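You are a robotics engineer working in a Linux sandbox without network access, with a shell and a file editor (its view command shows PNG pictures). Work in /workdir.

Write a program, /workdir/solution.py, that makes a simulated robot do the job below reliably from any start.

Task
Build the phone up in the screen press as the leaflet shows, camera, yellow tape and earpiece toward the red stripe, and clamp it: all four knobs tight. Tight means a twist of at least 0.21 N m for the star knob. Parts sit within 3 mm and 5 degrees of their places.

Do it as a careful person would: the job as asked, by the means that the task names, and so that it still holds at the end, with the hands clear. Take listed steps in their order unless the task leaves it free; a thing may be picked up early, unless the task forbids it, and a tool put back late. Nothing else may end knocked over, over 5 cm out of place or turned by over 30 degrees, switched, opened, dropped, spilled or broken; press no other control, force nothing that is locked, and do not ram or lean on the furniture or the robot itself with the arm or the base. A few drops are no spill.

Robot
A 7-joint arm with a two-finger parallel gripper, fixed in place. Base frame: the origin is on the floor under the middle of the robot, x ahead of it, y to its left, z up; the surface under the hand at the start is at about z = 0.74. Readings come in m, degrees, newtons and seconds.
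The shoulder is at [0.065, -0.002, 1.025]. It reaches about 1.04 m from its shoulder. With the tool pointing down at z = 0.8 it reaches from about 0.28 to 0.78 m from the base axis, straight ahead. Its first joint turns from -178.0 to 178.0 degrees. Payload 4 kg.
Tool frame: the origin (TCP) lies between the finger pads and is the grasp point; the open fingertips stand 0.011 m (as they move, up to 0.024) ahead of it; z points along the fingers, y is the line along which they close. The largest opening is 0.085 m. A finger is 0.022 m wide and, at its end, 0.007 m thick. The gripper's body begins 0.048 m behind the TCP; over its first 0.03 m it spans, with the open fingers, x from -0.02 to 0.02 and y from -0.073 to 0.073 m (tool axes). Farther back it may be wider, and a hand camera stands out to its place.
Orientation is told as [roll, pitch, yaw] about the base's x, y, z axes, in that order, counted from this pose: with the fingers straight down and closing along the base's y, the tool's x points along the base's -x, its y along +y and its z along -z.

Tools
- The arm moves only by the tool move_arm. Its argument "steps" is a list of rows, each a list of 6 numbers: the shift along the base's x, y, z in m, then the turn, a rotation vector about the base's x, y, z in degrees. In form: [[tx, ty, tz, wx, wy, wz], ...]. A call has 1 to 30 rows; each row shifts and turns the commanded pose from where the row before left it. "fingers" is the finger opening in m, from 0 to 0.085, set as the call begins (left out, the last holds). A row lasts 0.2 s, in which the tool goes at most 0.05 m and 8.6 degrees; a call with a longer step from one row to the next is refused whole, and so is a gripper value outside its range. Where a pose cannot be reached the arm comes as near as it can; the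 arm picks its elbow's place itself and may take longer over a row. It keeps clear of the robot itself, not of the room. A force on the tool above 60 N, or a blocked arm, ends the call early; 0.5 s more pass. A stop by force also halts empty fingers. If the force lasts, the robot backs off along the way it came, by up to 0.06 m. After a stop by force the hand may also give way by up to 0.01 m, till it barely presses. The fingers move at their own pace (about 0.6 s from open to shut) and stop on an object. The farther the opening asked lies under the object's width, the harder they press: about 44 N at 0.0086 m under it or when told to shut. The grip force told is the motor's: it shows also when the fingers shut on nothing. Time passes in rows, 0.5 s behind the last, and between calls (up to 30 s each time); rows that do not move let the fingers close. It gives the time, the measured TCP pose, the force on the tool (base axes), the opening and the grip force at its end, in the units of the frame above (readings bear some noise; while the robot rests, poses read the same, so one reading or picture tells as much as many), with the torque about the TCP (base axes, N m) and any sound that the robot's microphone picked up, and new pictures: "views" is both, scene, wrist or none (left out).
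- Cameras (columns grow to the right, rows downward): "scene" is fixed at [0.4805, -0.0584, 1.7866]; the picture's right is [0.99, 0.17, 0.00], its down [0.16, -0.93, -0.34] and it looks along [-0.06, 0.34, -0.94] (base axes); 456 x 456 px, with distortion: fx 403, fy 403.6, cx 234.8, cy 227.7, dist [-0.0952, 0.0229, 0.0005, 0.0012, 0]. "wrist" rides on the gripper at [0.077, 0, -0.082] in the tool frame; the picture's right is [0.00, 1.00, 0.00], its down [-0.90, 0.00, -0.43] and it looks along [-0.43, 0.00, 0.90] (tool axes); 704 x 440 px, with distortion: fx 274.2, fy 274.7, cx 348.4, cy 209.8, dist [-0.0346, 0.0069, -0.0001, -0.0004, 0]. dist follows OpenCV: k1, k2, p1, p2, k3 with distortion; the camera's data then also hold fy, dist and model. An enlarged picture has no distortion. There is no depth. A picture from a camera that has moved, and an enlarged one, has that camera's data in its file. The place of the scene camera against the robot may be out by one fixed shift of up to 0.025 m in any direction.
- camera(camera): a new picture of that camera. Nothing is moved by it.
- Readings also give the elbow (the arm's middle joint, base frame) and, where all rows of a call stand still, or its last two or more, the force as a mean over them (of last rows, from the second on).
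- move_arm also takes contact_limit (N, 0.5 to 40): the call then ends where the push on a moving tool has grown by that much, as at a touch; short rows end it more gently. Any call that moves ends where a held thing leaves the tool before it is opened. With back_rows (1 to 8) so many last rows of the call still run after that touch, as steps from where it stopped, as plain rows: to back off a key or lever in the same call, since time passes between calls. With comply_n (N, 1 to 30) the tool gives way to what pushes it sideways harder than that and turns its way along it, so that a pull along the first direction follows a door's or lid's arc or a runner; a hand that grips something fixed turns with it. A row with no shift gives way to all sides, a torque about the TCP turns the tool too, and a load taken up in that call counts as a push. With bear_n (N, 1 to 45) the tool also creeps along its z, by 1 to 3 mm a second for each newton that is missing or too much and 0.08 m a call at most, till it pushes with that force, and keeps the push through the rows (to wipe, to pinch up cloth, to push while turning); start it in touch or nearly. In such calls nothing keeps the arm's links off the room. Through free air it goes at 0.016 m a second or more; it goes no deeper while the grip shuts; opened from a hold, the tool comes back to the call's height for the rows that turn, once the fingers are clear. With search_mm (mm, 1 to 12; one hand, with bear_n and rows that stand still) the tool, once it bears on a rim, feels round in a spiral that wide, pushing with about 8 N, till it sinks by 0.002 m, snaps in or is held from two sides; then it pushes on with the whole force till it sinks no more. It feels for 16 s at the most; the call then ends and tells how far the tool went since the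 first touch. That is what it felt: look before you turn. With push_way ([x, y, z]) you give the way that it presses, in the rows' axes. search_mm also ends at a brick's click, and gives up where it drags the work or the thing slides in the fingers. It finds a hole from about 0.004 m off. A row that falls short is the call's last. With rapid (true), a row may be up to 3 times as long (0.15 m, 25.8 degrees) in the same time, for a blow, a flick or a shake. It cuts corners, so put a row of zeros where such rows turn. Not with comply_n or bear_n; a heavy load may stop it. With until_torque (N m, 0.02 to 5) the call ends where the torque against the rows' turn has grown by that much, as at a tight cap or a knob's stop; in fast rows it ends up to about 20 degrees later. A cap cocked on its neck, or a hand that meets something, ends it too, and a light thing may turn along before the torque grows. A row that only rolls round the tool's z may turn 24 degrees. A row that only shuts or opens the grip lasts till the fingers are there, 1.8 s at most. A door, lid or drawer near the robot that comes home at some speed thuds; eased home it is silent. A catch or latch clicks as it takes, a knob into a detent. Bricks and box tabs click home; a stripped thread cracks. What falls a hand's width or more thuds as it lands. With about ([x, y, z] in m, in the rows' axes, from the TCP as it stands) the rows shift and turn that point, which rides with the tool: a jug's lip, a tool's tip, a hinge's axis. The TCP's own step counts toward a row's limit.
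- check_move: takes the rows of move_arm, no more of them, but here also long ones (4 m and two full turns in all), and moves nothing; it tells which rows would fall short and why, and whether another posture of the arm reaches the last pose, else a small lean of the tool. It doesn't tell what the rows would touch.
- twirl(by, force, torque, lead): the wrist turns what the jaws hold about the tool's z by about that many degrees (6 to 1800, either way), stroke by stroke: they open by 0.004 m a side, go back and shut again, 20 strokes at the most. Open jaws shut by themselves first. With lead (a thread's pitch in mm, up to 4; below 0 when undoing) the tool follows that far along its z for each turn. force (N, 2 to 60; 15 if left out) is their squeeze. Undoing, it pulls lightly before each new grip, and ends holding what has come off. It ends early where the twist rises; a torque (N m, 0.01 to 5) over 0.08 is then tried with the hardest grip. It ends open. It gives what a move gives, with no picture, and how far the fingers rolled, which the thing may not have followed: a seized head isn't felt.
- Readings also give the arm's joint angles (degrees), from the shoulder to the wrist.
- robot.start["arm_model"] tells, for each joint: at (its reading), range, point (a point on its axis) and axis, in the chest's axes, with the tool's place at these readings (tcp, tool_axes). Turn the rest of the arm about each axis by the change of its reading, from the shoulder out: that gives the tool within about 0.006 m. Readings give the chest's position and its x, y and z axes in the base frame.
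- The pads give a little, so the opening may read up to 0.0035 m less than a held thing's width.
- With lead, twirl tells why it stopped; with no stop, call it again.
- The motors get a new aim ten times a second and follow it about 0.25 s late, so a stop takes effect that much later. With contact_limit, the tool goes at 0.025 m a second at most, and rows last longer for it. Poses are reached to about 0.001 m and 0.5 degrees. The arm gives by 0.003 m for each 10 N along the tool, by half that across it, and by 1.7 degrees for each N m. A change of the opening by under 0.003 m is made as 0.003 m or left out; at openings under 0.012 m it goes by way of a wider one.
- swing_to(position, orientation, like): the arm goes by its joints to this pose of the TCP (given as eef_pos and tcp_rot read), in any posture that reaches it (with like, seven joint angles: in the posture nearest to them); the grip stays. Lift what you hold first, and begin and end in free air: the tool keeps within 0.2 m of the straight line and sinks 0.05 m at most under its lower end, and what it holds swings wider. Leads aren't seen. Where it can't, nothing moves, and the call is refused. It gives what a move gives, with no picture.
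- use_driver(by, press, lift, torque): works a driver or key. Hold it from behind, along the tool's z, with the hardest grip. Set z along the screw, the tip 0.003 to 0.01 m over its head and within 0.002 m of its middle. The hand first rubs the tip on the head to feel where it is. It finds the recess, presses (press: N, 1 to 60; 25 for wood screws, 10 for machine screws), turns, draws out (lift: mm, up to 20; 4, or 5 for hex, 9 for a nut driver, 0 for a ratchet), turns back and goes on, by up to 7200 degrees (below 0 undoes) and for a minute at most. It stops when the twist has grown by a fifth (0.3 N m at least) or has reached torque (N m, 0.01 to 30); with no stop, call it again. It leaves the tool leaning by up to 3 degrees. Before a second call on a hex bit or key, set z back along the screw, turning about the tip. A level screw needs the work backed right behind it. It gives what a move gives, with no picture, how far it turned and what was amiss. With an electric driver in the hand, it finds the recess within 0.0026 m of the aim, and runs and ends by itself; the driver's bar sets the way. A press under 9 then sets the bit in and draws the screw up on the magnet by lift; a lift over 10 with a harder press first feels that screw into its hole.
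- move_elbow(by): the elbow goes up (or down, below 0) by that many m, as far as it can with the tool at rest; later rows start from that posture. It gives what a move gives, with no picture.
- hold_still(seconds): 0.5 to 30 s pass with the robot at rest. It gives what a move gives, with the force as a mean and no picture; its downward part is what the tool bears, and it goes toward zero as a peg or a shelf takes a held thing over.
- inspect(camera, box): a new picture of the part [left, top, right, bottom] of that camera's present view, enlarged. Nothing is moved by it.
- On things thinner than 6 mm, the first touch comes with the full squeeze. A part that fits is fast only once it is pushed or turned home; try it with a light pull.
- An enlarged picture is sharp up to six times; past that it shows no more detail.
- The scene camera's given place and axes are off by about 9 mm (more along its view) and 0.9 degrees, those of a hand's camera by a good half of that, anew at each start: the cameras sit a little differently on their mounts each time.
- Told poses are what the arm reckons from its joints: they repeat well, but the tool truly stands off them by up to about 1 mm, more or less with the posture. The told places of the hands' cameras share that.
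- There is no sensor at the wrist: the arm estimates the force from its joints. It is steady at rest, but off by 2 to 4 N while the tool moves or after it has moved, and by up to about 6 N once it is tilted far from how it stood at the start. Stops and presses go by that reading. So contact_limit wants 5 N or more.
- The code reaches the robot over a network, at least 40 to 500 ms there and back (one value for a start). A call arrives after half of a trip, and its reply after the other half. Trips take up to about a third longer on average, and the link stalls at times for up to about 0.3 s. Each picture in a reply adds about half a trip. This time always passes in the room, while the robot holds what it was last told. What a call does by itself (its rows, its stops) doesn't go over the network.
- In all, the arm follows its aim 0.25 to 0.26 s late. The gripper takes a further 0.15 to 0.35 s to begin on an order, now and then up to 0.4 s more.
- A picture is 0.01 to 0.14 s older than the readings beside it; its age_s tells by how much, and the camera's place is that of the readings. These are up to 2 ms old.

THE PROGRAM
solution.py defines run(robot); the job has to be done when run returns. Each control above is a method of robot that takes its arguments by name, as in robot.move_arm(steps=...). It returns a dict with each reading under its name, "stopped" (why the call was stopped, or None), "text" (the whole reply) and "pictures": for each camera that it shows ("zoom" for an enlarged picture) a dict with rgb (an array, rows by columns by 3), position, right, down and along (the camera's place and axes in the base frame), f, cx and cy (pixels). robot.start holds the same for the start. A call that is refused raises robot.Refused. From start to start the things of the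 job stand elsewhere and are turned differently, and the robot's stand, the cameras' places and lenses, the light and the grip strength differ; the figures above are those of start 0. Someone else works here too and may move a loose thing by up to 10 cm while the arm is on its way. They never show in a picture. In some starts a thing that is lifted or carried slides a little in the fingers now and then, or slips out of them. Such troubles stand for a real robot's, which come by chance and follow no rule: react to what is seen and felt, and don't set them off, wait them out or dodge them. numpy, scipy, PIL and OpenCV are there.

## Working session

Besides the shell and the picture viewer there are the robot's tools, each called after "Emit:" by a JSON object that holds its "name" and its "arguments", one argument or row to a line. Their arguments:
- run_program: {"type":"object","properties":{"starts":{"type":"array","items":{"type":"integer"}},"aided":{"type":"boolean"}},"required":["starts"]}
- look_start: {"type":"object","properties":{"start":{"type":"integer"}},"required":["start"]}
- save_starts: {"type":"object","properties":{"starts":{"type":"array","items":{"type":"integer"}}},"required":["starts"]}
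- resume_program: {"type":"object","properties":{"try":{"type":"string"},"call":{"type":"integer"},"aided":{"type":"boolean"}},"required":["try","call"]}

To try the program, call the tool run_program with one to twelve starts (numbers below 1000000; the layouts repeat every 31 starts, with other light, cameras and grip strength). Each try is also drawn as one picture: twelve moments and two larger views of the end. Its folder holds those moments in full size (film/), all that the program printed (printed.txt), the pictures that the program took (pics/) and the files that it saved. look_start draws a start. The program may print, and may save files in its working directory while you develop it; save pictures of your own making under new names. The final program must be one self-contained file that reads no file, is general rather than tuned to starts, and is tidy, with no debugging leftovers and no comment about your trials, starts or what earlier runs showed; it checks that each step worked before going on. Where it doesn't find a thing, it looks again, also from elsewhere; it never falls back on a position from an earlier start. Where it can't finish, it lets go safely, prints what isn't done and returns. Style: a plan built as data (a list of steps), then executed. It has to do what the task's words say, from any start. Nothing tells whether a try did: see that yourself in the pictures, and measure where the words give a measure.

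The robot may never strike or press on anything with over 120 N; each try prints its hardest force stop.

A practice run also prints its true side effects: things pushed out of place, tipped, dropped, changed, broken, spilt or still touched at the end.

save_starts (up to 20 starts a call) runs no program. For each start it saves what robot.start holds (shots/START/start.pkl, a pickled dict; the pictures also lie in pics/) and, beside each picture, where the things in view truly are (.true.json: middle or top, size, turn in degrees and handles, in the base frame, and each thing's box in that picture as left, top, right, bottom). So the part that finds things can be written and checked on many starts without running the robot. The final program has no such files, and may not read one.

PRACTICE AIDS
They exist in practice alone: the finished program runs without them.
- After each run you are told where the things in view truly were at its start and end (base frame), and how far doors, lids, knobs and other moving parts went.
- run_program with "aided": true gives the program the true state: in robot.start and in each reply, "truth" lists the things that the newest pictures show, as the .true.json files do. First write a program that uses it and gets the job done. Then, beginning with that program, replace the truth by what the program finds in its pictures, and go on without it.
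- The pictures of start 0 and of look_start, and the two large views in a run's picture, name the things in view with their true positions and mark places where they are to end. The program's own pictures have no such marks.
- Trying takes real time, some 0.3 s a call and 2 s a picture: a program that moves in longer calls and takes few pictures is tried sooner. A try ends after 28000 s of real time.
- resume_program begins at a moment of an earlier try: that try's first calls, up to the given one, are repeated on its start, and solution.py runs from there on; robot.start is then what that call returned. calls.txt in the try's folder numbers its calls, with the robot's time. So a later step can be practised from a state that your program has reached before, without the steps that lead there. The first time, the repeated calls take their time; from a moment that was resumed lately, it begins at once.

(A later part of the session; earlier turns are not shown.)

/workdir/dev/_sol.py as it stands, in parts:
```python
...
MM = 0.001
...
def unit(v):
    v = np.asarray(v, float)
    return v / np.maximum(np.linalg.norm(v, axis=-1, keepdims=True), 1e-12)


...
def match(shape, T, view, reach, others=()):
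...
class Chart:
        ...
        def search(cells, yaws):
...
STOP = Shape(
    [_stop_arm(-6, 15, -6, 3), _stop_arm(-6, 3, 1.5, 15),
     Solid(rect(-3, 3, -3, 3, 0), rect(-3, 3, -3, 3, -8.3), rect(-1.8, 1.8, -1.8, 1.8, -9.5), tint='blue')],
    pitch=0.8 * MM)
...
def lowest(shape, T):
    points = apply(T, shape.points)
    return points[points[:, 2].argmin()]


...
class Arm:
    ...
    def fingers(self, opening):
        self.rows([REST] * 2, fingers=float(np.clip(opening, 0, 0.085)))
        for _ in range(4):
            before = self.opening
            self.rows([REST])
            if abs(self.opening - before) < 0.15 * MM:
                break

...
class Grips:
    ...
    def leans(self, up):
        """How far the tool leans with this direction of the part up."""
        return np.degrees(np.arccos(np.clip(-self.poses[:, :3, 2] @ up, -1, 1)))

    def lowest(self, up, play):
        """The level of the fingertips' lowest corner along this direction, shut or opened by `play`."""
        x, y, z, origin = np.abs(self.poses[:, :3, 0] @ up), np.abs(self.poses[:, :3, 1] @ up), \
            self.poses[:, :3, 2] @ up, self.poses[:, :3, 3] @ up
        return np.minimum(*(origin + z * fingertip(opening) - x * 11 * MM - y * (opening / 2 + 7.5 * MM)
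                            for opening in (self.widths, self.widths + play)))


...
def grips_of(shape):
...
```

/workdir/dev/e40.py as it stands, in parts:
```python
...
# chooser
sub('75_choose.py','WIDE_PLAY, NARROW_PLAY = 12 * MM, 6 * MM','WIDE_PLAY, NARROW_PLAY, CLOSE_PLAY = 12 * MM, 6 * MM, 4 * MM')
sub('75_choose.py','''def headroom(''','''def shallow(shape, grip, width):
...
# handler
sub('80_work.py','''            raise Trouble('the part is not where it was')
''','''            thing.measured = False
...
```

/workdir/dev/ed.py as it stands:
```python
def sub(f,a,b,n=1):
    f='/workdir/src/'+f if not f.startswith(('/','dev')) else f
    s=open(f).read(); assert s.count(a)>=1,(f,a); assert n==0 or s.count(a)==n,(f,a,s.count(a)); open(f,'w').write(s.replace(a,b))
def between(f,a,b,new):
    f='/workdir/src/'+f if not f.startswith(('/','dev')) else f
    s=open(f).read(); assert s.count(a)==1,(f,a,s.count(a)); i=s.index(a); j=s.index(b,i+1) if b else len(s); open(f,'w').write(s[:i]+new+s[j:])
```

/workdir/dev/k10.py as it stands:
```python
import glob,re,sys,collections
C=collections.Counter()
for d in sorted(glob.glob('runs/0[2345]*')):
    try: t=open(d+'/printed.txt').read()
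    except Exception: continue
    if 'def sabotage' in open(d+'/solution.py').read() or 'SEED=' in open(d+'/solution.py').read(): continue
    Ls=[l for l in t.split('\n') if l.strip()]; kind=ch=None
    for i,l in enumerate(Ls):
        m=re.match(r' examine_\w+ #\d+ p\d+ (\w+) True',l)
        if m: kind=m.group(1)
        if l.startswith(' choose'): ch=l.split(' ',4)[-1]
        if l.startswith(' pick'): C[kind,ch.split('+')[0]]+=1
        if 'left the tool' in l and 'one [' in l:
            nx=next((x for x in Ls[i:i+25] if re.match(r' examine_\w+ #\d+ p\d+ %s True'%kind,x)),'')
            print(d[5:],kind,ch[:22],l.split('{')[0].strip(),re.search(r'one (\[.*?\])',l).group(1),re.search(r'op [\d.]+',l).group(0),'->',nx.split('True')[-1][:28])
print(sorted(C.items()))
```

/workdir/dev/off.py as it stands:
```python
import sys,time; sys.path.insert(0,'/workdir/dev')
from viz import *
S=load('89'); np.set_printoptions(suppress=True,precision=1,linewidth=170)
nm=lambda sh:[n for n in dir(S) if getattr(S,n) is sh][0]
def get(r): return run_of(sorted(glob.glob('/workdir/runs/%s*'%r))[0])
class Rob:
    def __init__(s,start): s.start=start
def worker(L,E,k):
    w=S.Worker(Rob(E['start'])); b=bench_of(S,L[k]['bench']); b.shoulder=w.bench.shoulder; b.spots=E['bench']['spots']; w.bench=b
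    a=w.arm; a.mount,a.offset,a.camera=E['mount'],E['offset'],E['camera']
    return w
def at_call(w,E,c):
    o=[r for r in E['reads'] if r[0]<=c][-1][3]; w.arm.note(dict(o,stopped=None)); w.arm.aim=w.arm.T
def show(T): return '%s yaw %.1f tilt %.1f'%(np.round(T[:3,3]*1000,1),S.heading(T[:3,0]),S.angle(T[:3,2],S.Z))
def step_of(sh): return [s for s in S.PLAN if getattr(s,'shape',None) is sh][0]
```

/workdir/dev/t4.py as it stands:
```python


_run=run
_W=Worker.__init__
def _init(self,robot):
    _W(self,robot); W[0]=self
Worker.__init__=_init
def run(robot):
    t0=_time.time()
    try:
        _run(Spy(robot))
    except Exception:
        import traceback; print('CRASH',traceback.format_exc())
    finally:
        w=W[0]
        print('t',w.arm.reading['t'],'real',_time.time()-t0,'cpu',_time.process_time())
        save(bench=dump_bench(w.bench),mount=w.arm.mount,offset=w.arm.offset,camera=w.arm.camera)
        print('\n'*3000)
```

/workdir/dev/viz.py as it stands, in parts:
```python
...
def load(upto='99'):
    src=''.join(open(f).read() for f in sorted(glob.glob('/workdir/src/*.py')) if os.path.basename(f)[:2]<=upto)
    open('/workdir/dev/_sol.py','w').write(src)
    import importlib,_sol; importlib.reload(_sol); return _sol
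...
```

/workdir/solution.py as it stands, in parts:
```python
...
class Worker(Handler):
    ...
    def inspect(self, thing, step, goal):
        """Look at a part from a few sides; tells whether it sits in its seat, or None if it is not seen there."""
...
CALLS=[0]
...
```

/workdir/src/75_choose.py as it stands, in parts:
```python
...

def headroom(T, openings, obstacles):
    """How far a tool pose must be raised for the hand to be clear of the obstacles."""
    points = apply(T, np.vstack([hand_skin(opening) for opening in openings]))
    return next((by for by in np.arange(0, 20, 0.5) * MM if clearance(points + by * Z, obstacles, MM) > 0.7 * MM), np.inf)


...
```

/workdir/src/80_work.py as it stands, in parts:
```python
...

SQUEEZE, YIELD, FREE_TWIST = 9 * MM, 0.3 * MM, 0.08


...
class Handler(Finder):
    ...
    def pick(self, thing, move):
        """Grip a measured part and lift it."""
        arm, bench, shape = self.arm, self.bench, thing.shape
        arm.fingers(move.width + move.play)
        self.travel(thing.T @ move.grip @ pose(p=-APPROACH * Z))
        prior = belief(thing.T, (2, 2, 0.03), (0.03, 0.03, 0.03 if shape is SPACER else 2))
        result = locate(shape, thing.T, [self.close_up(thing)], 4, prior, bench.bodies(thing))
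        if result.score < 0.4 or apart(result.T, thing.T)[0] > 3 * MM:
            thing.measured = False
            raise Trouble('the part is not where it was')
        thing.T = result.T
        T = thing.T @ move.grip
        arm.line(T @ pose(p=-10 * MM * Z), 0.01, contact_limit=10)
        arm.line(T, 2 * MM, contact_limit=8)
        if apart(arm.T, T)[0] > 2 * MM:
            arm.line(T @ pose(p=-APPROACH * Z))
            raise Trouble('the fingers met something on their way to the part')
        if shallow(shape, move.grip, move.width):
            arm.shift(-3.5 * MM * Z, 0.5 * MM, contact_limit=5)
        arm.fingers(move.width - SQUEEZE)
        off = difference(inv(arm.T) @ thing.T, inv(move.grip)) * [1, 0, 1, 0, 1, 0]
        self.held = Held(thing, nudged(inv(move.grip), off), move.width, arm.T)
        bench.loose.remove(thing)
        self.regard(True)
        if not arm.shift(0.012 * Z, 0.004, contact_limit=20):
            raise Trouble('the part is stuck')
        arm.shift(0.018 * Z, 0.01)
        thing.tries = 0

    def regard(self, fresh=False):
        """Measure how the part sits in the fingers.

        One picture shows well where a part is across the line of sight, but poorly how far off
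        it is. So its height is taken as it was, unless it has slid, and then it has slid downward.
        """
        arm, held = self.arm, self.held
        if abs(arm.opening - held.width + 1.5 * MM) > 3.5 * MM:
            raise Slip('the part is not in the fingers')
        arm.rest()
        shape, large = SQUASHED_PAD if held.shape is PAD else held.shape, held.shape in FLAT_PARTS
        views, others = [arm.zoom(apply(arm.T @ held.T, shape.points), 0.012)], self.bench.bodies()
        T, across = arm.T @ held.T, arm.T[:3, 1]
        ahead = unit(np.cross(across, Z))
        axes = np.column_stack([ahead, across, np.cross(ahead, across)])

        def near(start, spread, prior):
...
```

```bash
cd /workdir; sed -i "s/ch\[:22\]/str(ch)[:22]/" dev/k10.py; python3 dev/k10.py 2>&1 | tail -n +8
```

```text
039_start14 BOARD None #706 move_arm [702.1  17.2 770.7] op 41.1 ->  [703.9  14.4 739.8] yaw -12
040_start12 STOP w30+12 23>20 seat #361 move_arm [640.9 -74.2 776.2] op 18.3 ->  [600.8 -83.  748.8] yaw 79.
040_start12 SPACER w19+12 0>0 seat #844 swing_to [635.1 193.7 835.3] op 9.4 ->  [643.6 182.1 747.9] yaw -18
040_start13 STOP w21+12 0>0 seat #74 swing_to [455.6 265.1 871.1] op 10.1 ->  [800.6  25.1 757.4] yaw -19
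040_start13 STOP w21+6 10>1 down [ 80.9 #261 swing_to [ 68.6 541.  789.9] op 10.1 ->  [ 76.2 546.2 745.8] yaw 80.
040_start15 STOP w21+12 30>5 seat #233 move_arm [518.  374.  871.7] op 11.5 ->  [287.2 289.7 750.5] yaw 9.6
040_start17 STOP w21+12 0>0 seat #118 swing_to [359.2 293.  846.6] op 9.9 ->  [485.2  91.2 757.2] yaw 101
041_start1 HOUSING w58+12 0>0 seat #305 swing_to [287.  476.4 836.6] op 49.5 ->  [291.2 474.2 762.1] yaw -44
041_start17 STOP w30+12 23>20 seat #360 swing_to [581.7 114.  849.4] op 21.2 ->  [597.5  58.5 753.9] yaw 55.
041_start4 STOP w30+12 2>42 down [553. #202 swing_to [770.8 -43.3 830. ] op 21.2 ->  [824.  -17.2 747. ] yaw -29
041_start4 STOP w30+6 25>20 seat #463 swing_to [355.  378.7 845.1] op 20.8 ->  [306.7 398.8 753.7] yaw -13
041_start4 STOP w30+12 10>34 down [ 25 #490 move_arm [316.7 386.1 851.8] op 30.0 ->  [310.2 369.6 754.5] yaw -15
046_start32 STOP w30+12 2>44 down [774. #393 move_arm [792.7  65.4 774.6] op 20.8 ->  [786.1  67.8 753.1] yaw -96
046_start38 HOUSING w58+12 0>0 seat #561 swing_to [381.  368.5 833.1] op 48.6 ->  [375.5 365.  766.5] yaw -42
052_start163 BAR w20+12 0>0 seat #576 swing_to [477.6 334.  850.7] op 11.2 ->  [513.1 299.7 743.2] yaw -37
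052_start235 BAR w20+12 0>0 seat #741 swing_to [614.8 198.6 822.9] op 11.1 ->  [612.4 189.4 755.5] yaw -19
053_start1001 STOP w21+12 45>10 seat #218 swing_to [ 354.6  340.3 1040.9] op 11.7 ->  [721.7 114.6 755.1] yaw -14
054_start1001 SPACER w19+12 0>0 seat #738 swing_to [360.5 366.  800. ] op 9.4 ->  [358.1 364.8 741.3] yaw 78.
054_start1006 BAR w20+12 0>0 seat #601 swing_to [588.5 335.4 823.8] op 11.2 ->  [596.9 331.7 758.2] yaw 173
054_start1009 STOP w30+12 23>20 seat #250 swing_to [604.6  30.7 859.6] op 21.2 -> 
054_start1023 SPACER w19+12 0>0 seat #774 swing_to [514.5 205.  835.9] op 9.2 ->  [462.1 243.5 740.3] yaw -17
[(('BAR', 'w20'), 107), (('BATTERY', 'w50'), 3), (('BATTERY', 'w56'), 70), (('BOARD', 'w37'), 57), (('HOUSING', 'w58'), 67), (('KNOB', 'w28'), 270), (('PAD', 'w58'), 56), (('SCREEN', 'w58'), 59), (('SPACER', 'w19'), 214), (('STOP', 'w21'), 324), (('STOP', 'w23'), 10), (('STOP', 'w30'), 84)]
```

```bash
cd /workdir; cat src/45_recognise.py; cat > dev/k11.py <<'E'
import glob,re,sys,collections
C=collections.Counter()
for d in sorted(glob.glob('runs/0[45]*')):
    try: t=open(d+'/printed.txt').read()
    except Exception: continue
    Ls=[l for l in t.split('\n') if l.strip()]; kind=ch=None; prev=None
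    for i,l in enumerate(Ls):
        m=re.match(r' examine_\w+ #\d+ p\d+ (\w+) True.*tilt ([\d.]+)',l)
        if m:
            kind=m.group(1); tilt=round(float(m.group(2)))
        if l.startswith(' choose') and kind=='STOP':
            w=l.split()
            nx=next((re.search(r'tilt ([\d.]+)',x).group(1) for x in Ls[i:i+12] if re.match(r' examine_\w+ #\d+ p\d+ STOP True',x)),'') if 'down' in l else ''
            C[tilt,w[3].split('+')[0],'seat' if 'seat' in l else 'none' if 'none' in l else 'down %.0f -> %s'%(float(w[-1]),nx and round(float(nx)))]+=1
for k,v in sorted(C.items()): print(k,v)
E
python3 dev/k11.py
```

```text
# ---------------------------------------------------------------- how a small part lies

SMALL_PAINTS = {STOP: ('blue',), KNOB: ('plain', 'yellow'), SPACER: ('yellow',)}
SPINS = {STOP: np.arange(0, 360, 12), KNOB: np.arange(0, 60, 10), SPACER: [0]}

# The ways in which a part rests on a level top: which of its directions is up, and how
# many times, as a rule, it must be set down anew before it can be built in.
RESTS = {
    STOP: [((0, 0, 1), 0), ((-0.48, -0.48, 0.735), 0.3), ((-0.58, 0, 0.815), 0.1), ((0, -0.58, 0.815), 0.1),
           ((1, 0, 0), 1), ((0, 1, 0), 1), ((-1, -1, 0), 1), ((0, 0, -1), 2)],
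    KNOB: [((0, 0, 1), 0), ((0, 0, -1), 2), ((0.77, 0, 0.64), 1), ((0.68, 0.39, 0.62), 1),
           ((1, 0, 0), 1), ((0.87, 0.5, 0), 1)],
    SPACER: [((0, 0, 1), 0), ((0, 0, -1), 0), ((1, 0, 0), 1)]}
CENTRES = {STOP: (2.1, 2.1, 5.8), KNOB: (0, 0, 12), SPACER: (0, 0, 5)}


def directions(count):
    """Evenly spread directions."""
    k = np.arange(count) + 0.5
    z, a = 1 - 2 * k / count, k * np.pi * (3 - np.sqrt(5))
    return np.vstack([Z, -Z, np.c_[np.sqrt(1 - z * z) * np.cos(a), np.sqrt(1 - z * z) * np.sin(a), z]])


@lru_cache(maxsize=None)
def attitudes(shape):
    """Evenly spread attitudes of a shape."""
    spins = np.array([turn(Z, spin) for spin in SPINS[shape]])
    return np.vstack([aligning(Z, axis) @ spins for axis in directions(300)])


@lru_cache(maxsize=None)
def set_downs(shape):
    """Directions to have up as a part is let go.

    Each comes with the set-downs still needed, how far it tumbles, and how far off a worse outcome is.
    """
    first = ups = directions(1000)
    corners = shape.points - np.array(CENTRES[shape]) * MM
    for _ in range(300):
        feet = corners[(ups @ corners.T).argmin(1)]
        ups = unit(ups + 0.01 * unit(feet - (feet * ups).sum(1)[:, None] * ups))
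    counts = np.array([rest_of(shape, pose(aligning(up, Z)))[1] for up in ups])
    result = []
    for k in np.r_[0, 1:len(first):2]:
        away = np.degrees(np.arccos(np.clip(first @ first[k], -1, 1)))
        count = counts[away < 14].max()
        result.append((first[k], count, angle(first[k], ups[k]), away[counts > count + 0.45].min(initial=90)))
    return result


def patch(shape, view, near, others):
    """The mask of the part's paint about a place in a picture, or None."""
    shares = paints(view, 1.5)
    mask = sum(shares[..., PAINTS.index(paint)] for paint in SMALL_PAINTS[shape]) > 0.5
    scale = view.scale(near)
    if shape is KNOB:
        mask &= shares[..., PAINTS.index('table')] < 0.9
        grey = view.cover([(solid, T) for solid, T in others
                           if solid.tint != 'red' and solid not in TRAY.solids + RACK.solids])
        mask &= ~grey | (shares[..., PAINTS.index('dim')] + shares[..., PAINTS.index('yellow')] > 0.5)
        mask &= ~view.cover([(solid, T) for solid, T in others if solid.tint in ('dark', 'yellow')])
    mask &= ~view.cover(view.hand)
    mask = cv2.morphologyEx(np.uint8(mask), cv2.MORPH_CLOSE, disc(2.5 * MM * scale))
    mask = cv2.morphologyEx(mask, cv2.MORPH_OPEN, disc((6 if shape is KNOB else 2.5) * MM * scale))
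    _, labels, stats, middles = cv2.connectedComponentsWithStats(mask)
    areas = stats[:, 4] / (scale * MM) ** 2
    off = np.linalg.norm(middles - view.project(near), axis=1) / scale
    fitting = [k for k in range(1, len(areas)) if areas[k] > 70 and off[k] < 0.022]
    return labels == min(fitting, key=lambda k: off[k]) if fitting else None


def outline_fit(shape, views, masks, near, turns):
    """For each attitude, the pose whose outlines come closest to the masks; the closest first."""
    normals, limits = [], []
    for view, mask in zip(views, masks):
        rays = view.rays(cv2.convexHull(cv2.findNonZero(np.uint8(mask))))
        sight = unit(rays.mean(0))
        side = aligning(Z, sight) @ circle(0, 0, 1 / MM, 0, 20).T
        slopes = ((rays / (rays @ sight)[:, None]) @ side).max(0)
        normals.append(unit(side.T - slopes[:, None] * sight))
        limits.append(normals[-1] @ (view.eye - near))
    normals, limits = np.vstack(normals), np.concatenate(limits)
    corners = np.float32(shape.points[ConvexHull(shape.points).vertices] - shape.middle)
    gaps = limits - np.vstack([(np.float32(normals @ some) @ corners.T).max(2)
                               for some in np.array_split(turns, 1 + len(turns) // 300)])
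    places = gaps @ normals @ np.linalg.inv(normals.T @ normals + 0.02 * np.eye(3))
    misfit = np.abs(gaps - places @ normals.T).mean(1)
    return [pose(turns[k], near + places[k] - turns[k] @ shape.middle) for k in np.argsort(misfit)[:400]]


def unlike(shape, poses, count, degrees):
    """The first few poses that differ from each other."""
    chosen = []
    for T in poses:
        gaps = (angle(T[:3, 2], other[:3, 2]) if shape is SPACER else apart(T, other)[1] for other in chosen)
        if len(chosen) < count and min(gaps, default=180) > degrees:
            chosen.append(T)
    return chosen


def lowest(shape, T):
    points = apply(T, shape.points)
    return points[points[:, 2].argmin()]


def rest_of(shape, T):
    """The pose nearest to T in which the part would rest, and its count of set-downs."""
    ups = [(unit(up), count) for up, count in RESTS[shape]]
    if shape is not STOP:
        ups[2:] = [(unit(np.r_[T[2, :2], 0]), 1)]
    up, count = max(ups, key=lambda rest: rest[0] @ T[2, :3])
    R, middle = aligning(T[:3, :3] @ up, Z) @ T[:3, :3], apply(T, shape.middle)
    return pose(R, middle - R @ shape.middle), count


def canonical(shape, T):
    """A spacer looks the same either way up and at any spin: give it its z up and its y level."""
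    if shape is not SPACER:
        return T
    R = turn(Z, heading(T[:3, 2] * np.sign(T[2, 2]))) @ turn(Y, min(angle(T[:3, 2], Z), angle(T[:3, 2], -Z)))
    return pose(R, apply(T, shape.middle) - R @ shape.middle)


def likeness(shape, T, views, masks):
    """How well a pose explains the masks and the paints in them, from 0 to 1."""
    shares = []
    for view, mask in zip(views, masks):
        cover = view.cover(placed(shape, T))
        shares.append((cover & mask).sum() / (cover | mask).sum())
        if shape is KNOB:
            star, hub = view.cover(placed(shape, T)[:-1]), view.cover(placed(shape, T)[-1:])
            hub &= True if T[:3, 2] @ (view.eye - apply(T, [0, 0, 8.5 * MM])) < 0 else ~star
            brass = mask & (paints(view, 1.5)[..., PAINTS.index('yellow')] > 0.5)
            shares[-1] -= 0.5 * (brass ^ hub).sum() / cover.sum()
    return np.mean(shares)


def recognise(shape, views, near, ground, others):
    """The best fit of a small part to enlarged pictures, and its lead over the other ways to lie."""
    seen = [(view, patch(shape, view, near, others)) for view in views]
    seen = [(view, mask) for view, mask in seen if mask is not None]
    if len(seen) < 2:
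        return Fit(np.eye(4), 0.0), 0.0
    views, masks = zip(*seen)

    def worth(result):
        foot = lowest(shape, result.T)
        afloat = max(abs(foot[2] - ground(foot)) / MM - 2, 0)
        afloat += 1.5 * (ground(foot) > ground(apply(result.T, shape.middle)))
        return (result.score + likeness(shape, result.T, views, masks)) / 2 - min(0.04 * afloat, 0.2)

    resting, thorough = [], len(views) > 2
    for up, _ in RESTS[shape]:
        turns = np.array([turn(Z, yaw) @ aligning(unit(up), Z) for yaw in range(0, 360, 3)])
        if shape is not STOP and abs(up[2]) == 1:
            turns = turns[:20 if shape is KNOB else 1]
        guesses = unlike(shape, outline_fit(shape, views, masks, near, turns), 10 if shape is KNOB else 2, 7)
        guesses += [pose(R, near - R @ shape.middle) for R in turns[::4] if thorough]
        for T, level in product(guesses, {ground(near + 8 * MM * way) for way in (X, -X, Y, -Y)}):
            T = shifted(T, Z * (level - lowest(shape, T)[2]))
            resting.append(slide(shape, T, views, 18 if thorough else 7, others))
    resting = sorted(resting, key=lambda result: -result.score)[:30]
    resting.sort(key=lambda result: -result.score - 0.5 * likeness(shape, result.T, views, masks))
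    starts = [result.T for result in resting[:8 if thorough else 4]]
    starts += [fit(shape, T, views, (4, 2), belief(T, (6, 6, 6), (40, 40, 40)), others, 0.1).T
               for T in unlike(shape, outline_fit(shape, views, masks, near, attitudes(shape)), 4, 28)]
    fine = [fit(shape, T, views, (1.5, 1, 0.7, 0.4), belief(T, (4, 4, 4), (15, 15, 15)), others, 0.4) for T in starts]
    best, *rest = sorted((Fit(result.T, worth(result)) for result in fine), key=lambda f: -f.score)
    rivals = [other.score for other in rest if 30 < angle(other.T[:3, 2], best.T[:3, 2]) < (150 if shape is SPACER else 181)]
    return best, best.score - max(rivals, default=0)


(0, 'w21', 'seat') 132
(0, 'w30', 'seat') 1
(33, 'w21', 'seat') 2
(35, 'w21', 'down 44 -> 35') 2
(35, 'w21', 'down 44 -> 43') 1
(35, 'w21', 'seat') 35
(35, 'w30', 'seat') 1
(43, 'w21', 'down 27 -> 35') 5
(43, 'w21', 'down 27 -> 43') 10
(43, 'w21', 'down 44 -> 35') 1
(43, 'w21', 'down 44 -> 43') 10
(43, 'w21', 'down 48 -> 43') 3
(43, 'w21', 'seat') 13
(43, 'w30', 'down 27 -> 43') 14
(43, 'w30', 'down 27 -> 90') 1
(43, 'w30', 'down 48 -> 90') 2
(43, 'w30', 'seat') 42
(86, 'w21', 'down 50 -> 90') 1
(87, 'w21', 'down 50 -> 86') 1
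(89, 'w21', 'down 49 -> 35') 1
(89, 'w21', 'down 50 -> 106') 1
(89, 'w21', 'down 50 -> 35') 2
(89, 'w21', 'down 50 -> 43') 1
(90, 'w21', 'down 0 -> 0') 7
(90, 'w21', 'down 0 -> 35') 4
(90, 'w21', 'down 0 -> 43') 2
(90, 'w21', 'down 16 -> 35') 3
(90, 'w21', 'down 16 -> 43') 3
(90, 'w21', 'down 48 -> 35') 1
(90, 'w21', 'down 49 -> 35') 1
(90, 'w21', 'down 50 -> 35') 6
(90, 'w21', 'down 81 -> 90') 2
(90, 'w21', 'down 98 -> 90') 4
(90, 'w23', 'down 50 -> 90') 1
(90, 'w23', 'down 54 -> 43') 1
(90, 'w23', 'down 89 -> 90') 2
(90, 'w23', 'down 94 -> 90') 1
(90, 'w30', 'down 32 -> 43') 1
(90, 'w30', 'down 46 -> 180') 1
(90, 'w30', 'down 46 -> 43') 6
(90, 'w30', 'down 46 -> 90') 5
(91, 'w21', 'down 48 -> 35') 1
(105, 'w21', 'down 49 -> 89') 1
(106, 'w21', 'down 49 -> 105') 1
(136, 'w21', 'down 115 -> 90') 1
(180, 'w21', 'down 101 -> 91') 1
(180, 'w21', 'down 102 -> 0') 1
(180, 'w21', 'down 102 -> 87') 1
(180, 'w21', 'down 102 -> 89') 3
(180, 'w21', 'down 102 -> 90') 6
(180, 'w21', 'down 97 -> 90') 1
```

```bash
cd /workdir; cat > dev/k12.py <<'E'
import sys; sys.path.insert(0,'dev')
from off import *
G=S.grips_of(S.STOP)
for up in ((-0.48,-0.48,0.735),(-0.58,0,0.815),(1,0,0),(-1,-1,0)):
    up=S.unit(up); floor=(S.STOP.points@up).min()
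    for play in (S.NARROW_PLAY,S.CLOSE_PLAY):
        ok=(G.leans(up)<53)&(G.lowest(up,play)>floor+0.9e-3)
        for w in (0.021,0.0297):
            row=[]
            for lo,hi in ((0,8),(8,16),(16,23),(23,33),(33,46),(46,91)):
                m=ok&(abs(G.widths-w)<1e-4)&(G.leans(S.Z)>=lo)&(G.leans(S.Z)<hi)
                if m.any():
                    k=np.flatnonzero(m)[G.weakness[m].argmin()]; row.append('%d-%d: weak %.1f pick %.0f'%(lo,hi,G.weakness[k],G.leans(up)[k]))
            print(np.round(up,2),play,w,' | '.join(row))
E
python3 dev/k12.py
```

```text
[-0.5 -0.5  0.7] 0.006 0.021 8-16: weak 4.4 pick 34 | 16-23: weak 3.9 pick 31 | 23-33: weak 2.8 pick 29 | 33-46: weak 2.1 pick 29
[-0.5 -0.5  0.7] 0.006 0.0297 0-8: weak 1.4 pick 38 | 8-16: weak 1.2 pick 28 | 16-23: weak 1.1 pick 23 | 23-33: weak 0.8 pick 18 | 33-46: weak 0.5 pick 3 | 46-91: weak 0.6 pick 7
[-0.5 -0.5  0.7] 0.004 0.021 8-16: weak 3.8 pick 34 | 16-23: weak 3.1 pick 31 | 23-33: weak 2.1 pick 29 | 33-46: weak 2.1 pick 29 | 46-91: weak 3.8 pick 33
[-0.5 -0.5  0.7] 0.004 0.0297 0-8: weak 1.4 pick 38 | 8-16: weak 1.2 pick 28 | 16-23: weak 1.1 pick 23 | 23-33: weak 0.8 pick 18 | 33-46: weak 0.5 pick 3 | 46-91: weak 0.6 pick 7
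[-0.6  0.   0.8] 0.006 0.021 0-8: weak 0.0 pick 40 | 8-16: weak 0.0 pick 45 | 16-23: weak 0.0 pick 15 | 23-33: weak 0.0 pick 5 | 33-46: weak 0.0 pick 5 | 46-91: weak 0.0 pick 50
[-0.6  0.   0.8] 0.006 0.0297 8-16: weak 4.9 pick 27 | 16-23: weak 4.2 pick 25 | 23-33: weak 3.8 pick 24 | 33-46: weak 4.7 pick 26
[-0.6  0.   0.8] 0.004 0.021 0-8: weak 0.0 pick 40 | 8-16: weak 0.0 pick 45 | 16-23: weak 0.0 pick 15 | 23-33: weak 0.0 pick 5 | 33-46: weak 0.0 pick 5 | 46-91: weak 0.0 pick 50
[-0.6  0.   0.8] 0.004 0.0297 8-16: weak 4.9 pick 29 | 16-23: weak 4.2 pick 25 | 23-33: weak 3.5 pick 24 | 33-46: weak 4.7 pick 26
[1. 0. 0.] 0.006 0.021 33-46: weak 4.0 pick 45 | 46-91: weak 0.9 pick 0
[1. 0. 0.] 0.006 0.0297 
[1. 0. 0.] 0.004 0.021 33-46: weak 4.0 pick 45 | 46-91: weak 0.9 pick 0
[1. 0. 0.] 0.004 0.0297 
[-0.7 -0.7  0. ] 0.006 0.021 
[-0.7 -0.7  0. ] 0.006 0.0297 33-46: weak 2.6 pick 50 | 46-91: weak 0.7 pick 0
[-0.7 -0.7  0. ] 0.004 0.021 
[-0.7 -0.7  0. ] 0.004 0.0297 33-46: weak 2.6 pick 50 | 46-91: weak 0.7 pick 0
```

```bash
cd /workdir; python3 - <<'E'
import pickle
E=pickle.load(open('runs/054_start1009/extra.pkl','rb'))
calls=[(n,k) for c,n,k,o in E['reads'] if 243<=c<=250]
open('dev/replay.py','w').write('''CALLS=%r
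def run(robot):
    for n,k in CALLS:
        if 'fingers' in k: k['fingers']=0.0297-SQ
        if n=='inspect': continue
        o=getattr(robot,n)(**k); print(n,o['eef_pos'],o['opening'],o['gripper_force'],o['stopped'],o.get('sound'))
    o=robot.hold_still(seconds=2); print(o['opening'],o.get('sound'))
    robot.inspect(camera='wrist',box=[240,220,460,400]); robot.camera(camera='scene')
'''%calls)
E
(cat dev/replay.py; echo "SQ=0.009") > solution.py; sed -n 241,244p runs/054_start1009/calls.txt
```

```text
241 432.7 s move_arm
242 434.5 s move_arm
243 436.7 s move_arm
244 437.5 s move_arm
```

Emit:
{"name": "resume_program", "arguments": {
  "try": "054_start1009",
  "call": 242
}}

```text
start 1009: the program ran to its end; ended at 449 s after 10 calls; force stops 0; side effects: none; picture: runs/055_start1009/film.png
truly, at the start (base frame, m): gold phone housing middle [0.104, 0.428, 0.76], turned -44.0 degrees; blue logic board middle [0.019, 0.551, 0.758], turned -44.0 degrees; flat phone battery middle [0.095, 0.63, 0.758], turned -44.0 degrees; new phone screen middle [0.166, 0.493, 0.758], turned -44.0 degrees; orange pressure pad middle [0.229, 0.558, 0.76], turned -44.0 degrees; blue corner stop middle [0.338, 0.485, 0.751], turned -80.0 degrees; blue corner stop middle [0.239, 0.282, 0.751], turned -113.0 degrees; blue corner stop middle [0.479, 0.094, 0.754], turned -78.0 degrees; blue corner stop middle [0.614, -0.032, 0.746], turned -144.0 degrees; clamp bar middle [0.482, 0.26, 0.761], turned -45.0 degrees; clamp bar middle [0.522, 0.221, 0.761], turned -45.0 degrees; yellow spacer middle [0.206, 0.349, 0.745], turned -83.0 degrees; yellow spacer middle [0.662, -0.009, 0.745], turned -18.0 degrees; yellow spacer middle [0.647, 0.278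, 0.745], turned 58.0 degrees; yellow spacer middle [0.483, 0.332, 0.745], turned 137.0 degrees; star knob middle [0.453, 0.448, 0.75], turned -46.0 degrees
truly, at the end (base frame, m): gold phone housing middle [0.104, 0.428, 0.76], turned -44.0 degrees; blue logic board middle [0.019, 0.551, 0.758], turned -44.0 degrees; flat phone battery middle [0.095, 0.63, 0.758], turned -44.0 degrees; new phone screen middle [0.166, 0.493, 0.758], turned -44.0 degrees; orange pressure pad middle [0.229, 0.558, 0.76], turned -44.0 degrees; blue corner stop middle [0.356, 0.297, 0.76], turned -135.0 degrees; blue corner stop middle [0.309, 0.424, 0.76], turned 45.0 degrees; blue corner stop middle [0.395, 0.337, 0.76], turned -44.0 degrees; blue corner stop middle [0.627, -0.033, 0.746], turned -47.0 degrees; clamp bar middle [0.482, 0.26, 0.761], turned -45.0 degrees; clamp bar middle [0.522, 0.221, 0.761], turned -45.0 degrees; yellow spacer middle [0.206, 0.349, 0.745], turned -83.0 degrees; yellow spacer middle [0.662, -0.009, 0.745], turned -18.0 degrees; yellow spacer middle [0.647, 0.278, 0.745], turned 58.0 degrees; yellow spacer middle [0.483, 0.332, 0.745], turned 137.0 degrees; star knob middle [0.453, 0.448, 0.75], turned -46.0 degrees
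move_arm [0.6126, -0.0155, 0.7674] 0.0296 29.9 None None
move_arm [0.6126, -0.0155, 0.7674] 0.0296 29.7 None None
hold_still [0.6126, -0.0155, 0.7674] 0.0296 29.4 None None
move_arm [0.6123, -0.0157, 0.7798] 0.0296 29.2 None None
move_arm [0.6126, -0.016, 0.7979] 0.0296 29.1 None None
swing_to [0.6123, -0.0155, 0.8581] 0.0296 29.3 None None
swing_to [0.6057, 0.0307, 0.8605] 0.0212 0.1 the held thing left the tool; the commanded pose is now the measured one None
0.0212 None
```

```bash
cd /workdir; (cat dev/replay.py; echo "SQ=0.003") > solution.py
```

```text
(no output)
```

Emit:
{"name": "resume_program", "arguments": {
  "try": "054_start1009",
  "call": 242
}}

```text
start 1009: the program ran to its end; ended at 456 s after 10 calls; force stops 0; side effects: sp stop3 is still touched; picture: runs/056_start1009/film.png
truly, at the start (base frame, m): gold phone housing middle [0.104, 0.428, 0.76], turned -44.0 degrees; blue logic board middle [0.019, 0.551, 0.758], turned -44.0 degrees; flat phone battery middle [0.095, 0.63, 0.758], turned -44.0 degrees; new phone screen middle [0.166, 0.493, 0.758], turned -44.0 degrees; orange pressure pad middle [0.229, 0.558, 0.76], turned -44.0 degrees; blue corner stop middle [0.338, 0.485, 0.751], turned -80.0 degrees; blue corner stop middle [0.239, 0.282, 0.751], turned -113.0 degrees; blue corner stop middle [0.479, 0.094, 0.754], turned -78.0 degrees; blue corner stop middle [0.614, -0.032, 0.746], turned -144.0 degrees; clamp bar middle [0.482, 0.26, 0.761], turned -45.0 degrees; clamp bar middle [0.522, 0.221, 0.761], turned -45.0 degrees; yellow spacer middle [0.206, 0.349, 0.745], turned -83.0 degrees; yellow spacer middle [0.662, -0.009, 0.745], turned -18.0 degrees; yellow spacer middle [0.647, 0.278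, 0.745], turned 58.0 degrees; yellow spacer middle [0.483, 0.332, 0.745], turned 137.0 degrees; star knob middle [0.453, 0.448, 0.75], turned -46.0 degrees
truly, at the end (base frame, m): blue logic board middle [0.019, 0.551, 0.758], turned -44.0 degrees; flat phone battery middle [0.095, 0.63, 0.758], turned -44.0 degrees; new phone screen middle [0.166, 0.493, 0.758], turned -44.0 degrees; orange pressure pad middle [0.229, 0.558, 0.76], turned -44.0 degrees; blue corner stop middle [0.356, 0.297, 0.76], turned -135.0 degrees; blue corner stop middle [0.309, 0.424, 0.76], turned 45.0 degrees; blue corner stop middle [0.395, 0.337, 0.76], turned -44.0 degrees; blue corner stop middle [0.269, 0.383, 0.848], turned 134.0 degrees; clamp bar middle [0.482, 0.26, 0.761], turned -45.0 degrees; clamp bar middle [0.522, 0.221, 0.761], turned -45.0 degrees; yellow spacer middle [0.206, 0.349, 0.745], turned -83.0 degrees; yellow spacer middle [0.662, -0.009, 0.745], turned -18.0 degrees; yellow spacer middle [0.647, 0.278, 0.745], turned 58.0 degrees; yellow spacer middle [0.483, 0.332, 0.745], turned 137.0 degrees; star knob middle [0.453, 0.448, 0.75], turned -46.0 degrees; star knob middle [0.728, 0.237, 0.75], turned -34.0 degrees
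move_arm [0.6126, -0.0155, 0.7674] 0.0296 17.9 None None
move_arm [0.6126, -0.0155, 0.7674] 0.0296 17.7 None None
hold_still [0.6126, -0.0155, 0.7674] 0.0296 17.4 None None
move_arm [0.6123, -0.0157, 0.7798] 0.0296 17.2 None None
move_arm [0.6126, -0.016, 0.7979] 0.0296 17.1 None None
swing_to [0.6123, -0.0155, 0.8582] 0.0296 17.3 None None
swing_to [0.2671, 0.3833, 0.875] 0.0296 16.9 None None
0.0296 None
```

```bash
cd /workdir; cat > dev/mkreplay.py <<'E'
import pickle,sys
r,c1,sq=sys.argv[1],int(sys.argv[2]),float(sys.argv[3])
E=pickle.load(open('runs/%s/extra.pkl'%r,'rb'))
c0=max(c for c,n,k,o in E['reads'] if c<c1 and 'fingers' in k)
calls=[(n,k) for c,n,k,o in E['reads'] if c0<=c<=c1]
print('resume at',c0-1,calls[0][1]['fingers'])
open('solution.py','w').write('''CALLS=%r
def run(robot):
    for n,k in CALLS:
        if 'fingers' in k: k['fingers']+=0.009-%r
        o=getattr(robot,n)(**k)
        if n not in ('inspect','hold_still'): print(n,o['eef_pos'],o['opening'],o['gripper_force'],o['stopped'])
    o=robot.hold_still(seconds=2); print(o['opening'],o.get('sound'))
'''%(calls,sq))
E
python3 dev/mkreplay.py 041_start4 202 0.009
```

```text
resume at 195 0.0207
```

Emit:
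{"name": "resume_program", "arguments": {
  "try": "041_start4",
  "call": 195
}}

```text
start 4: the program ran to its end; ended at 358 s after 8 calls; force stops 0; side effects: none; picture: runs/057_start4/film.png
truly, at the start (base frame, m): gold phone housing middle [0.196, 0.417, 0.76], turned -54.0 degrees; blue logic board middle [0.133, 0.553, 0.758], turned -54.0 degrees; flat phone battery middle [0.221, 0.619, 0.758], turned -54.0 degrees; new phone screen middle [0.268, 0.471, 0.758], turned -54.0 degrees; orange pressure pad middle [0.341, 0.524, 0.76], turned -54.0 degrees; blue corner stop middle [0.353, 0.267, 0.75], turned 173.0 degrees; blue corner stop middle [0.587, 0.325, 0.751], turned -176.0 degrees; blue corner stop middle [0.394, 0.101, 0.746], turned -19.0 degrees; blue corner stop middle [0.762, -0.041, 0.746], turned 114.0 degrees; clamp bar middle [0.601, 0.234, 0.761], turned -47.0 degrees; clamp bar middle [0.639, 0.193, 0.761], turned -47.0 degrees; yellow spacer middle [0.848, 0.211, 0.745], turned 152.0 degrees; yellow spacer middle [0.5, 0.009, 0.745], turned -166.0 degrees; yellow spacer middle [0.716, -0.133, 0.745], turned -108.0 degrees; yellow spacer middle [0.704, 0.273, 0.749], turned -42.0 degrees; star knob middle [0.354, 0.219, 0.75], turned -50.0 degrees
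truly, at the end (base frame, m): gold phone housing middle [0.196, 0.417, 0.76], turned -54.0 degrees; blue logic board middle [0.133, 0.553, 0.758], turned -54.0 degrees; flat phone battery middle [0.221, 0.619, 0.758], turned -54.0 degrees; new phone screen middle [0.268, 0.471, 0.758], turned -54.0 degrees; orange pressure pad middle [0.341, 0.524, 0.76], turned -54.0 degrees; blue corner stop middle [0.462, 0.262, 0.76], turned -135.0 degrees; blue corner stop middle [0.415, 0.389, 0.76], turned 45.0 degrees; blue corner stop middle [0.394, 0.101, 0.746], turned -19.0 degrees; blue corner stop middle [0.624, 0.045, 0.758], turned -139.0 degrees; clamp bar middle [0.601, 0.234, 0.761], turned -47.0 degrees; clamp bar middle [0.639, 0.193, 0.761], turned -47.0 degrees; yellow spacer middle [0.848, 0.211, 0.745], turned 152.0 degrees; yellow spacer middle [0.716, -0.133, 0.745], turned -108.0 degrees; yellow spacer middle [0.704, 0.273, 0.749], turned -42.0 degrees; star knob middle [0.354, 0.219, 0.75], turned -50.0 degrees; star knob middle [0.847, 0.007, 0.75], turned -22.0 degrees
move_arm [0.77, -0.0429, 0.7702] 0.0296 43.2 None
move_arm [0.77, -0.0429, 0.7702] 0.0296 43.3 None
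move_arm [0.7701, -0.0429, 0.7823] 0.0296 43.2 None
move_arm [0.7695, -0.0429, 0.8] 0.0296 43.1 None
swing_to [0.771, -0.0434, 0.8304] 0.0204 0.1 the held thing left the tool; the commanded pose is now the measured one
0.0204 None
```

```bash
cd /workdir; python3 dev/mkreplay.py 041_start4 202 0.003
```

```text
resume at 195 0.0207
```

Emit:
{"name": "resume_program", "arguments": {
  "try": "041_start4",
  "call": 195
}}

```text
start 4: the program ran to its end; ended at 357 s after 8 calls; force stops 0; side effects: sp stop3 is still touched; picture: runs/058_start4/film.png
truly, at the start (base frame, m): gold phone housing middle [0.196, 0.417, 0.76], turned -54.0 degrees; blue logic board middle [0.133, 0.553, 0.758], turned -54.0 degrees; flat phone battery middle [0.221, 0.619, 0.758], turned -54.0 degrees; new phone screen middle [0.268, 0.471, 0.758], turned -54.0 degrees; orange pressure pad middle [0.341, 0.524, 0.76], turned -54.0 degrees; blue corner stop middle [0.353, 0.267, 0.75], turned 173.0 degrees; blue corner stop middle [0.587, 0.325, 0.751], turned -176.0 degrees; blue corner stop middle [0.394, 0.101, 0.746], turned -19.0 degrees; blue corner stop middle [0.762, -0.041, 0.746], turned 114.0 degrees; clamp bar middle [0.601, 0.234, 0.761], turned -47.0 degrees; clamp bar middle [0.639, 0.193, 0.761], turned -47.0 degrees; yellow spacer middle [0.848, 0.211, 0.745], turned 152.0 degrees; yellow spacer middle [0.5, 0.009, 0.745], turned -166.0 degrees; yellow spacer middle [0.716, -0.133, 0.745], turned -108.0 degrees; yellow spacer middle [0.704, 0.273, 0.749], turned -42.0 degrees; star knob middle [0.354, 0.219, 0.75], turned -50.0 degrees
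truly, at the end (base frame, m): gold phone housing middle [0.196, 0.417, 0.76], turned -54.0 degrees; blue logic board middle [0.133, 0.553, 0.758], turned -54.0 degrees; flat phone battery middle [0.221, 0.619, 0.758], turned -54.0 degrees; new phone screen middle [0.268, 0.471, 0.758], turned -54.0 degrees; orange pressure pad middle [0.341, 0.524, 0.76], turned -54.0 degrees; blue corner stop middle [0.462, 0.262, 0.76], turned -135.0 degrees; blue corner stop middle [0.415, 0.389, 0.76], turned 45.0 degrees; blue corner stop middle [0.394, 0.101, 0.746], turned -19.0 degrees; blue corner stop middle [0.762, -0.042, 0.807], turned 114.0 degrees; clamp bar middle [0.601, 0.234, 0.761], turned -47.0 degrees; clamp bar middle [0.639, 0.193, 0.761], turned -47.0 degrees; yellow spacer middle [0.848, 0.211, 0.745], turned 152.0 degrees; yellow spacer middle [0.716, -0.133, 0.745], turned -108.0 degrees; yellow spacer middle [0.704, 0.273, 0.749], turned -42.0 degrees; star knob middle [0.354, 0.219, 0.75], turned -50.0 degrees; star knob middle [0.847, 0.007, 0.75], turned -22.0 degrees
move_arm [0.77, -0.0429, 0.7702] 0.0296 21.0 None
move_arm [0.77, -0.0429, 0.7702] 0.0296 21.1 None
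move_arm [0.7703, -0.0427, 0.7819] 0.0296 21.0 None
move_arm [0.7698, -0.0427, 0.7999] 0.0296 20.9 None
swing_to [0.7698, -0.0435, 0.8304] 0.0296 20.9 None
0.0296 None
```

```bash
cd /workdir/dev; python3 - <<'E'
from ed import *
sub('80_work.py','''SQUEEZE, YIELD, FREE_TWIST = 9 * MM, 0.3 * MM, 0.08
''','''YIELD, FREE_TWIST = 0.3 * MM, 0.08
''')
sub('80_work.py','arm.fingers(move.width - SQUEEZE)','arm.fingers(move.width - squeeze(shape, move.width))')
sub('80_work.py','''        if abs(arm.opening - held.width + 1.5 * MM) > 3.5 * MM:
''','''        if abs(arm.opening - held.width + 1.5 * MM) > 3.5 * MM or arm.reading['gripper_force'] < 3:
''')
sub('75_choose.py','''def headroom(''','''def squeeze(shape, width):
    """How far under a part's width the fingers are sent. A stop held by two corners pops out of a hard grip."""
    return 3.2 * MM if shape is STOP and width > 25 * MM else 9 * MM


def headroom(''')
E
cd ..; grep -n SQUEEZE src/*.py dev/t9.py dev/rec.py; dev/build.sh dev/rec.py dev/t4.py; python3 - <<'E'
import glob,re,collections
D=collections.defaultdict(list)
for f in glob.glob('/workdir/runs/05[1-4]*/printed.txt'):
    for m in re.finditer(r' pick #\d+ p\d+ op ([\d.]+) grip (\d+)',open(f).read()): D[round(float(m.group(1))/4)*4].append(int(m.group(2)))
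for k in sorted(D): print(k,min(D[k]),max(D[k]),len(D[k]))
E
```

```text
dev/t9.py:23:        self.arm.rows([REST]*3,fingers=min(self.held.width+0.008,0.085)); self.arm.rows([REST],fingers=max(self.held.width-SQUEEZE,0))
2527 solution.py
16 16 35 10
20 14 43 247
24 32 32 1
28 16 44 156
36 19 43 22
56 15 44 80
60 22 40 8
```

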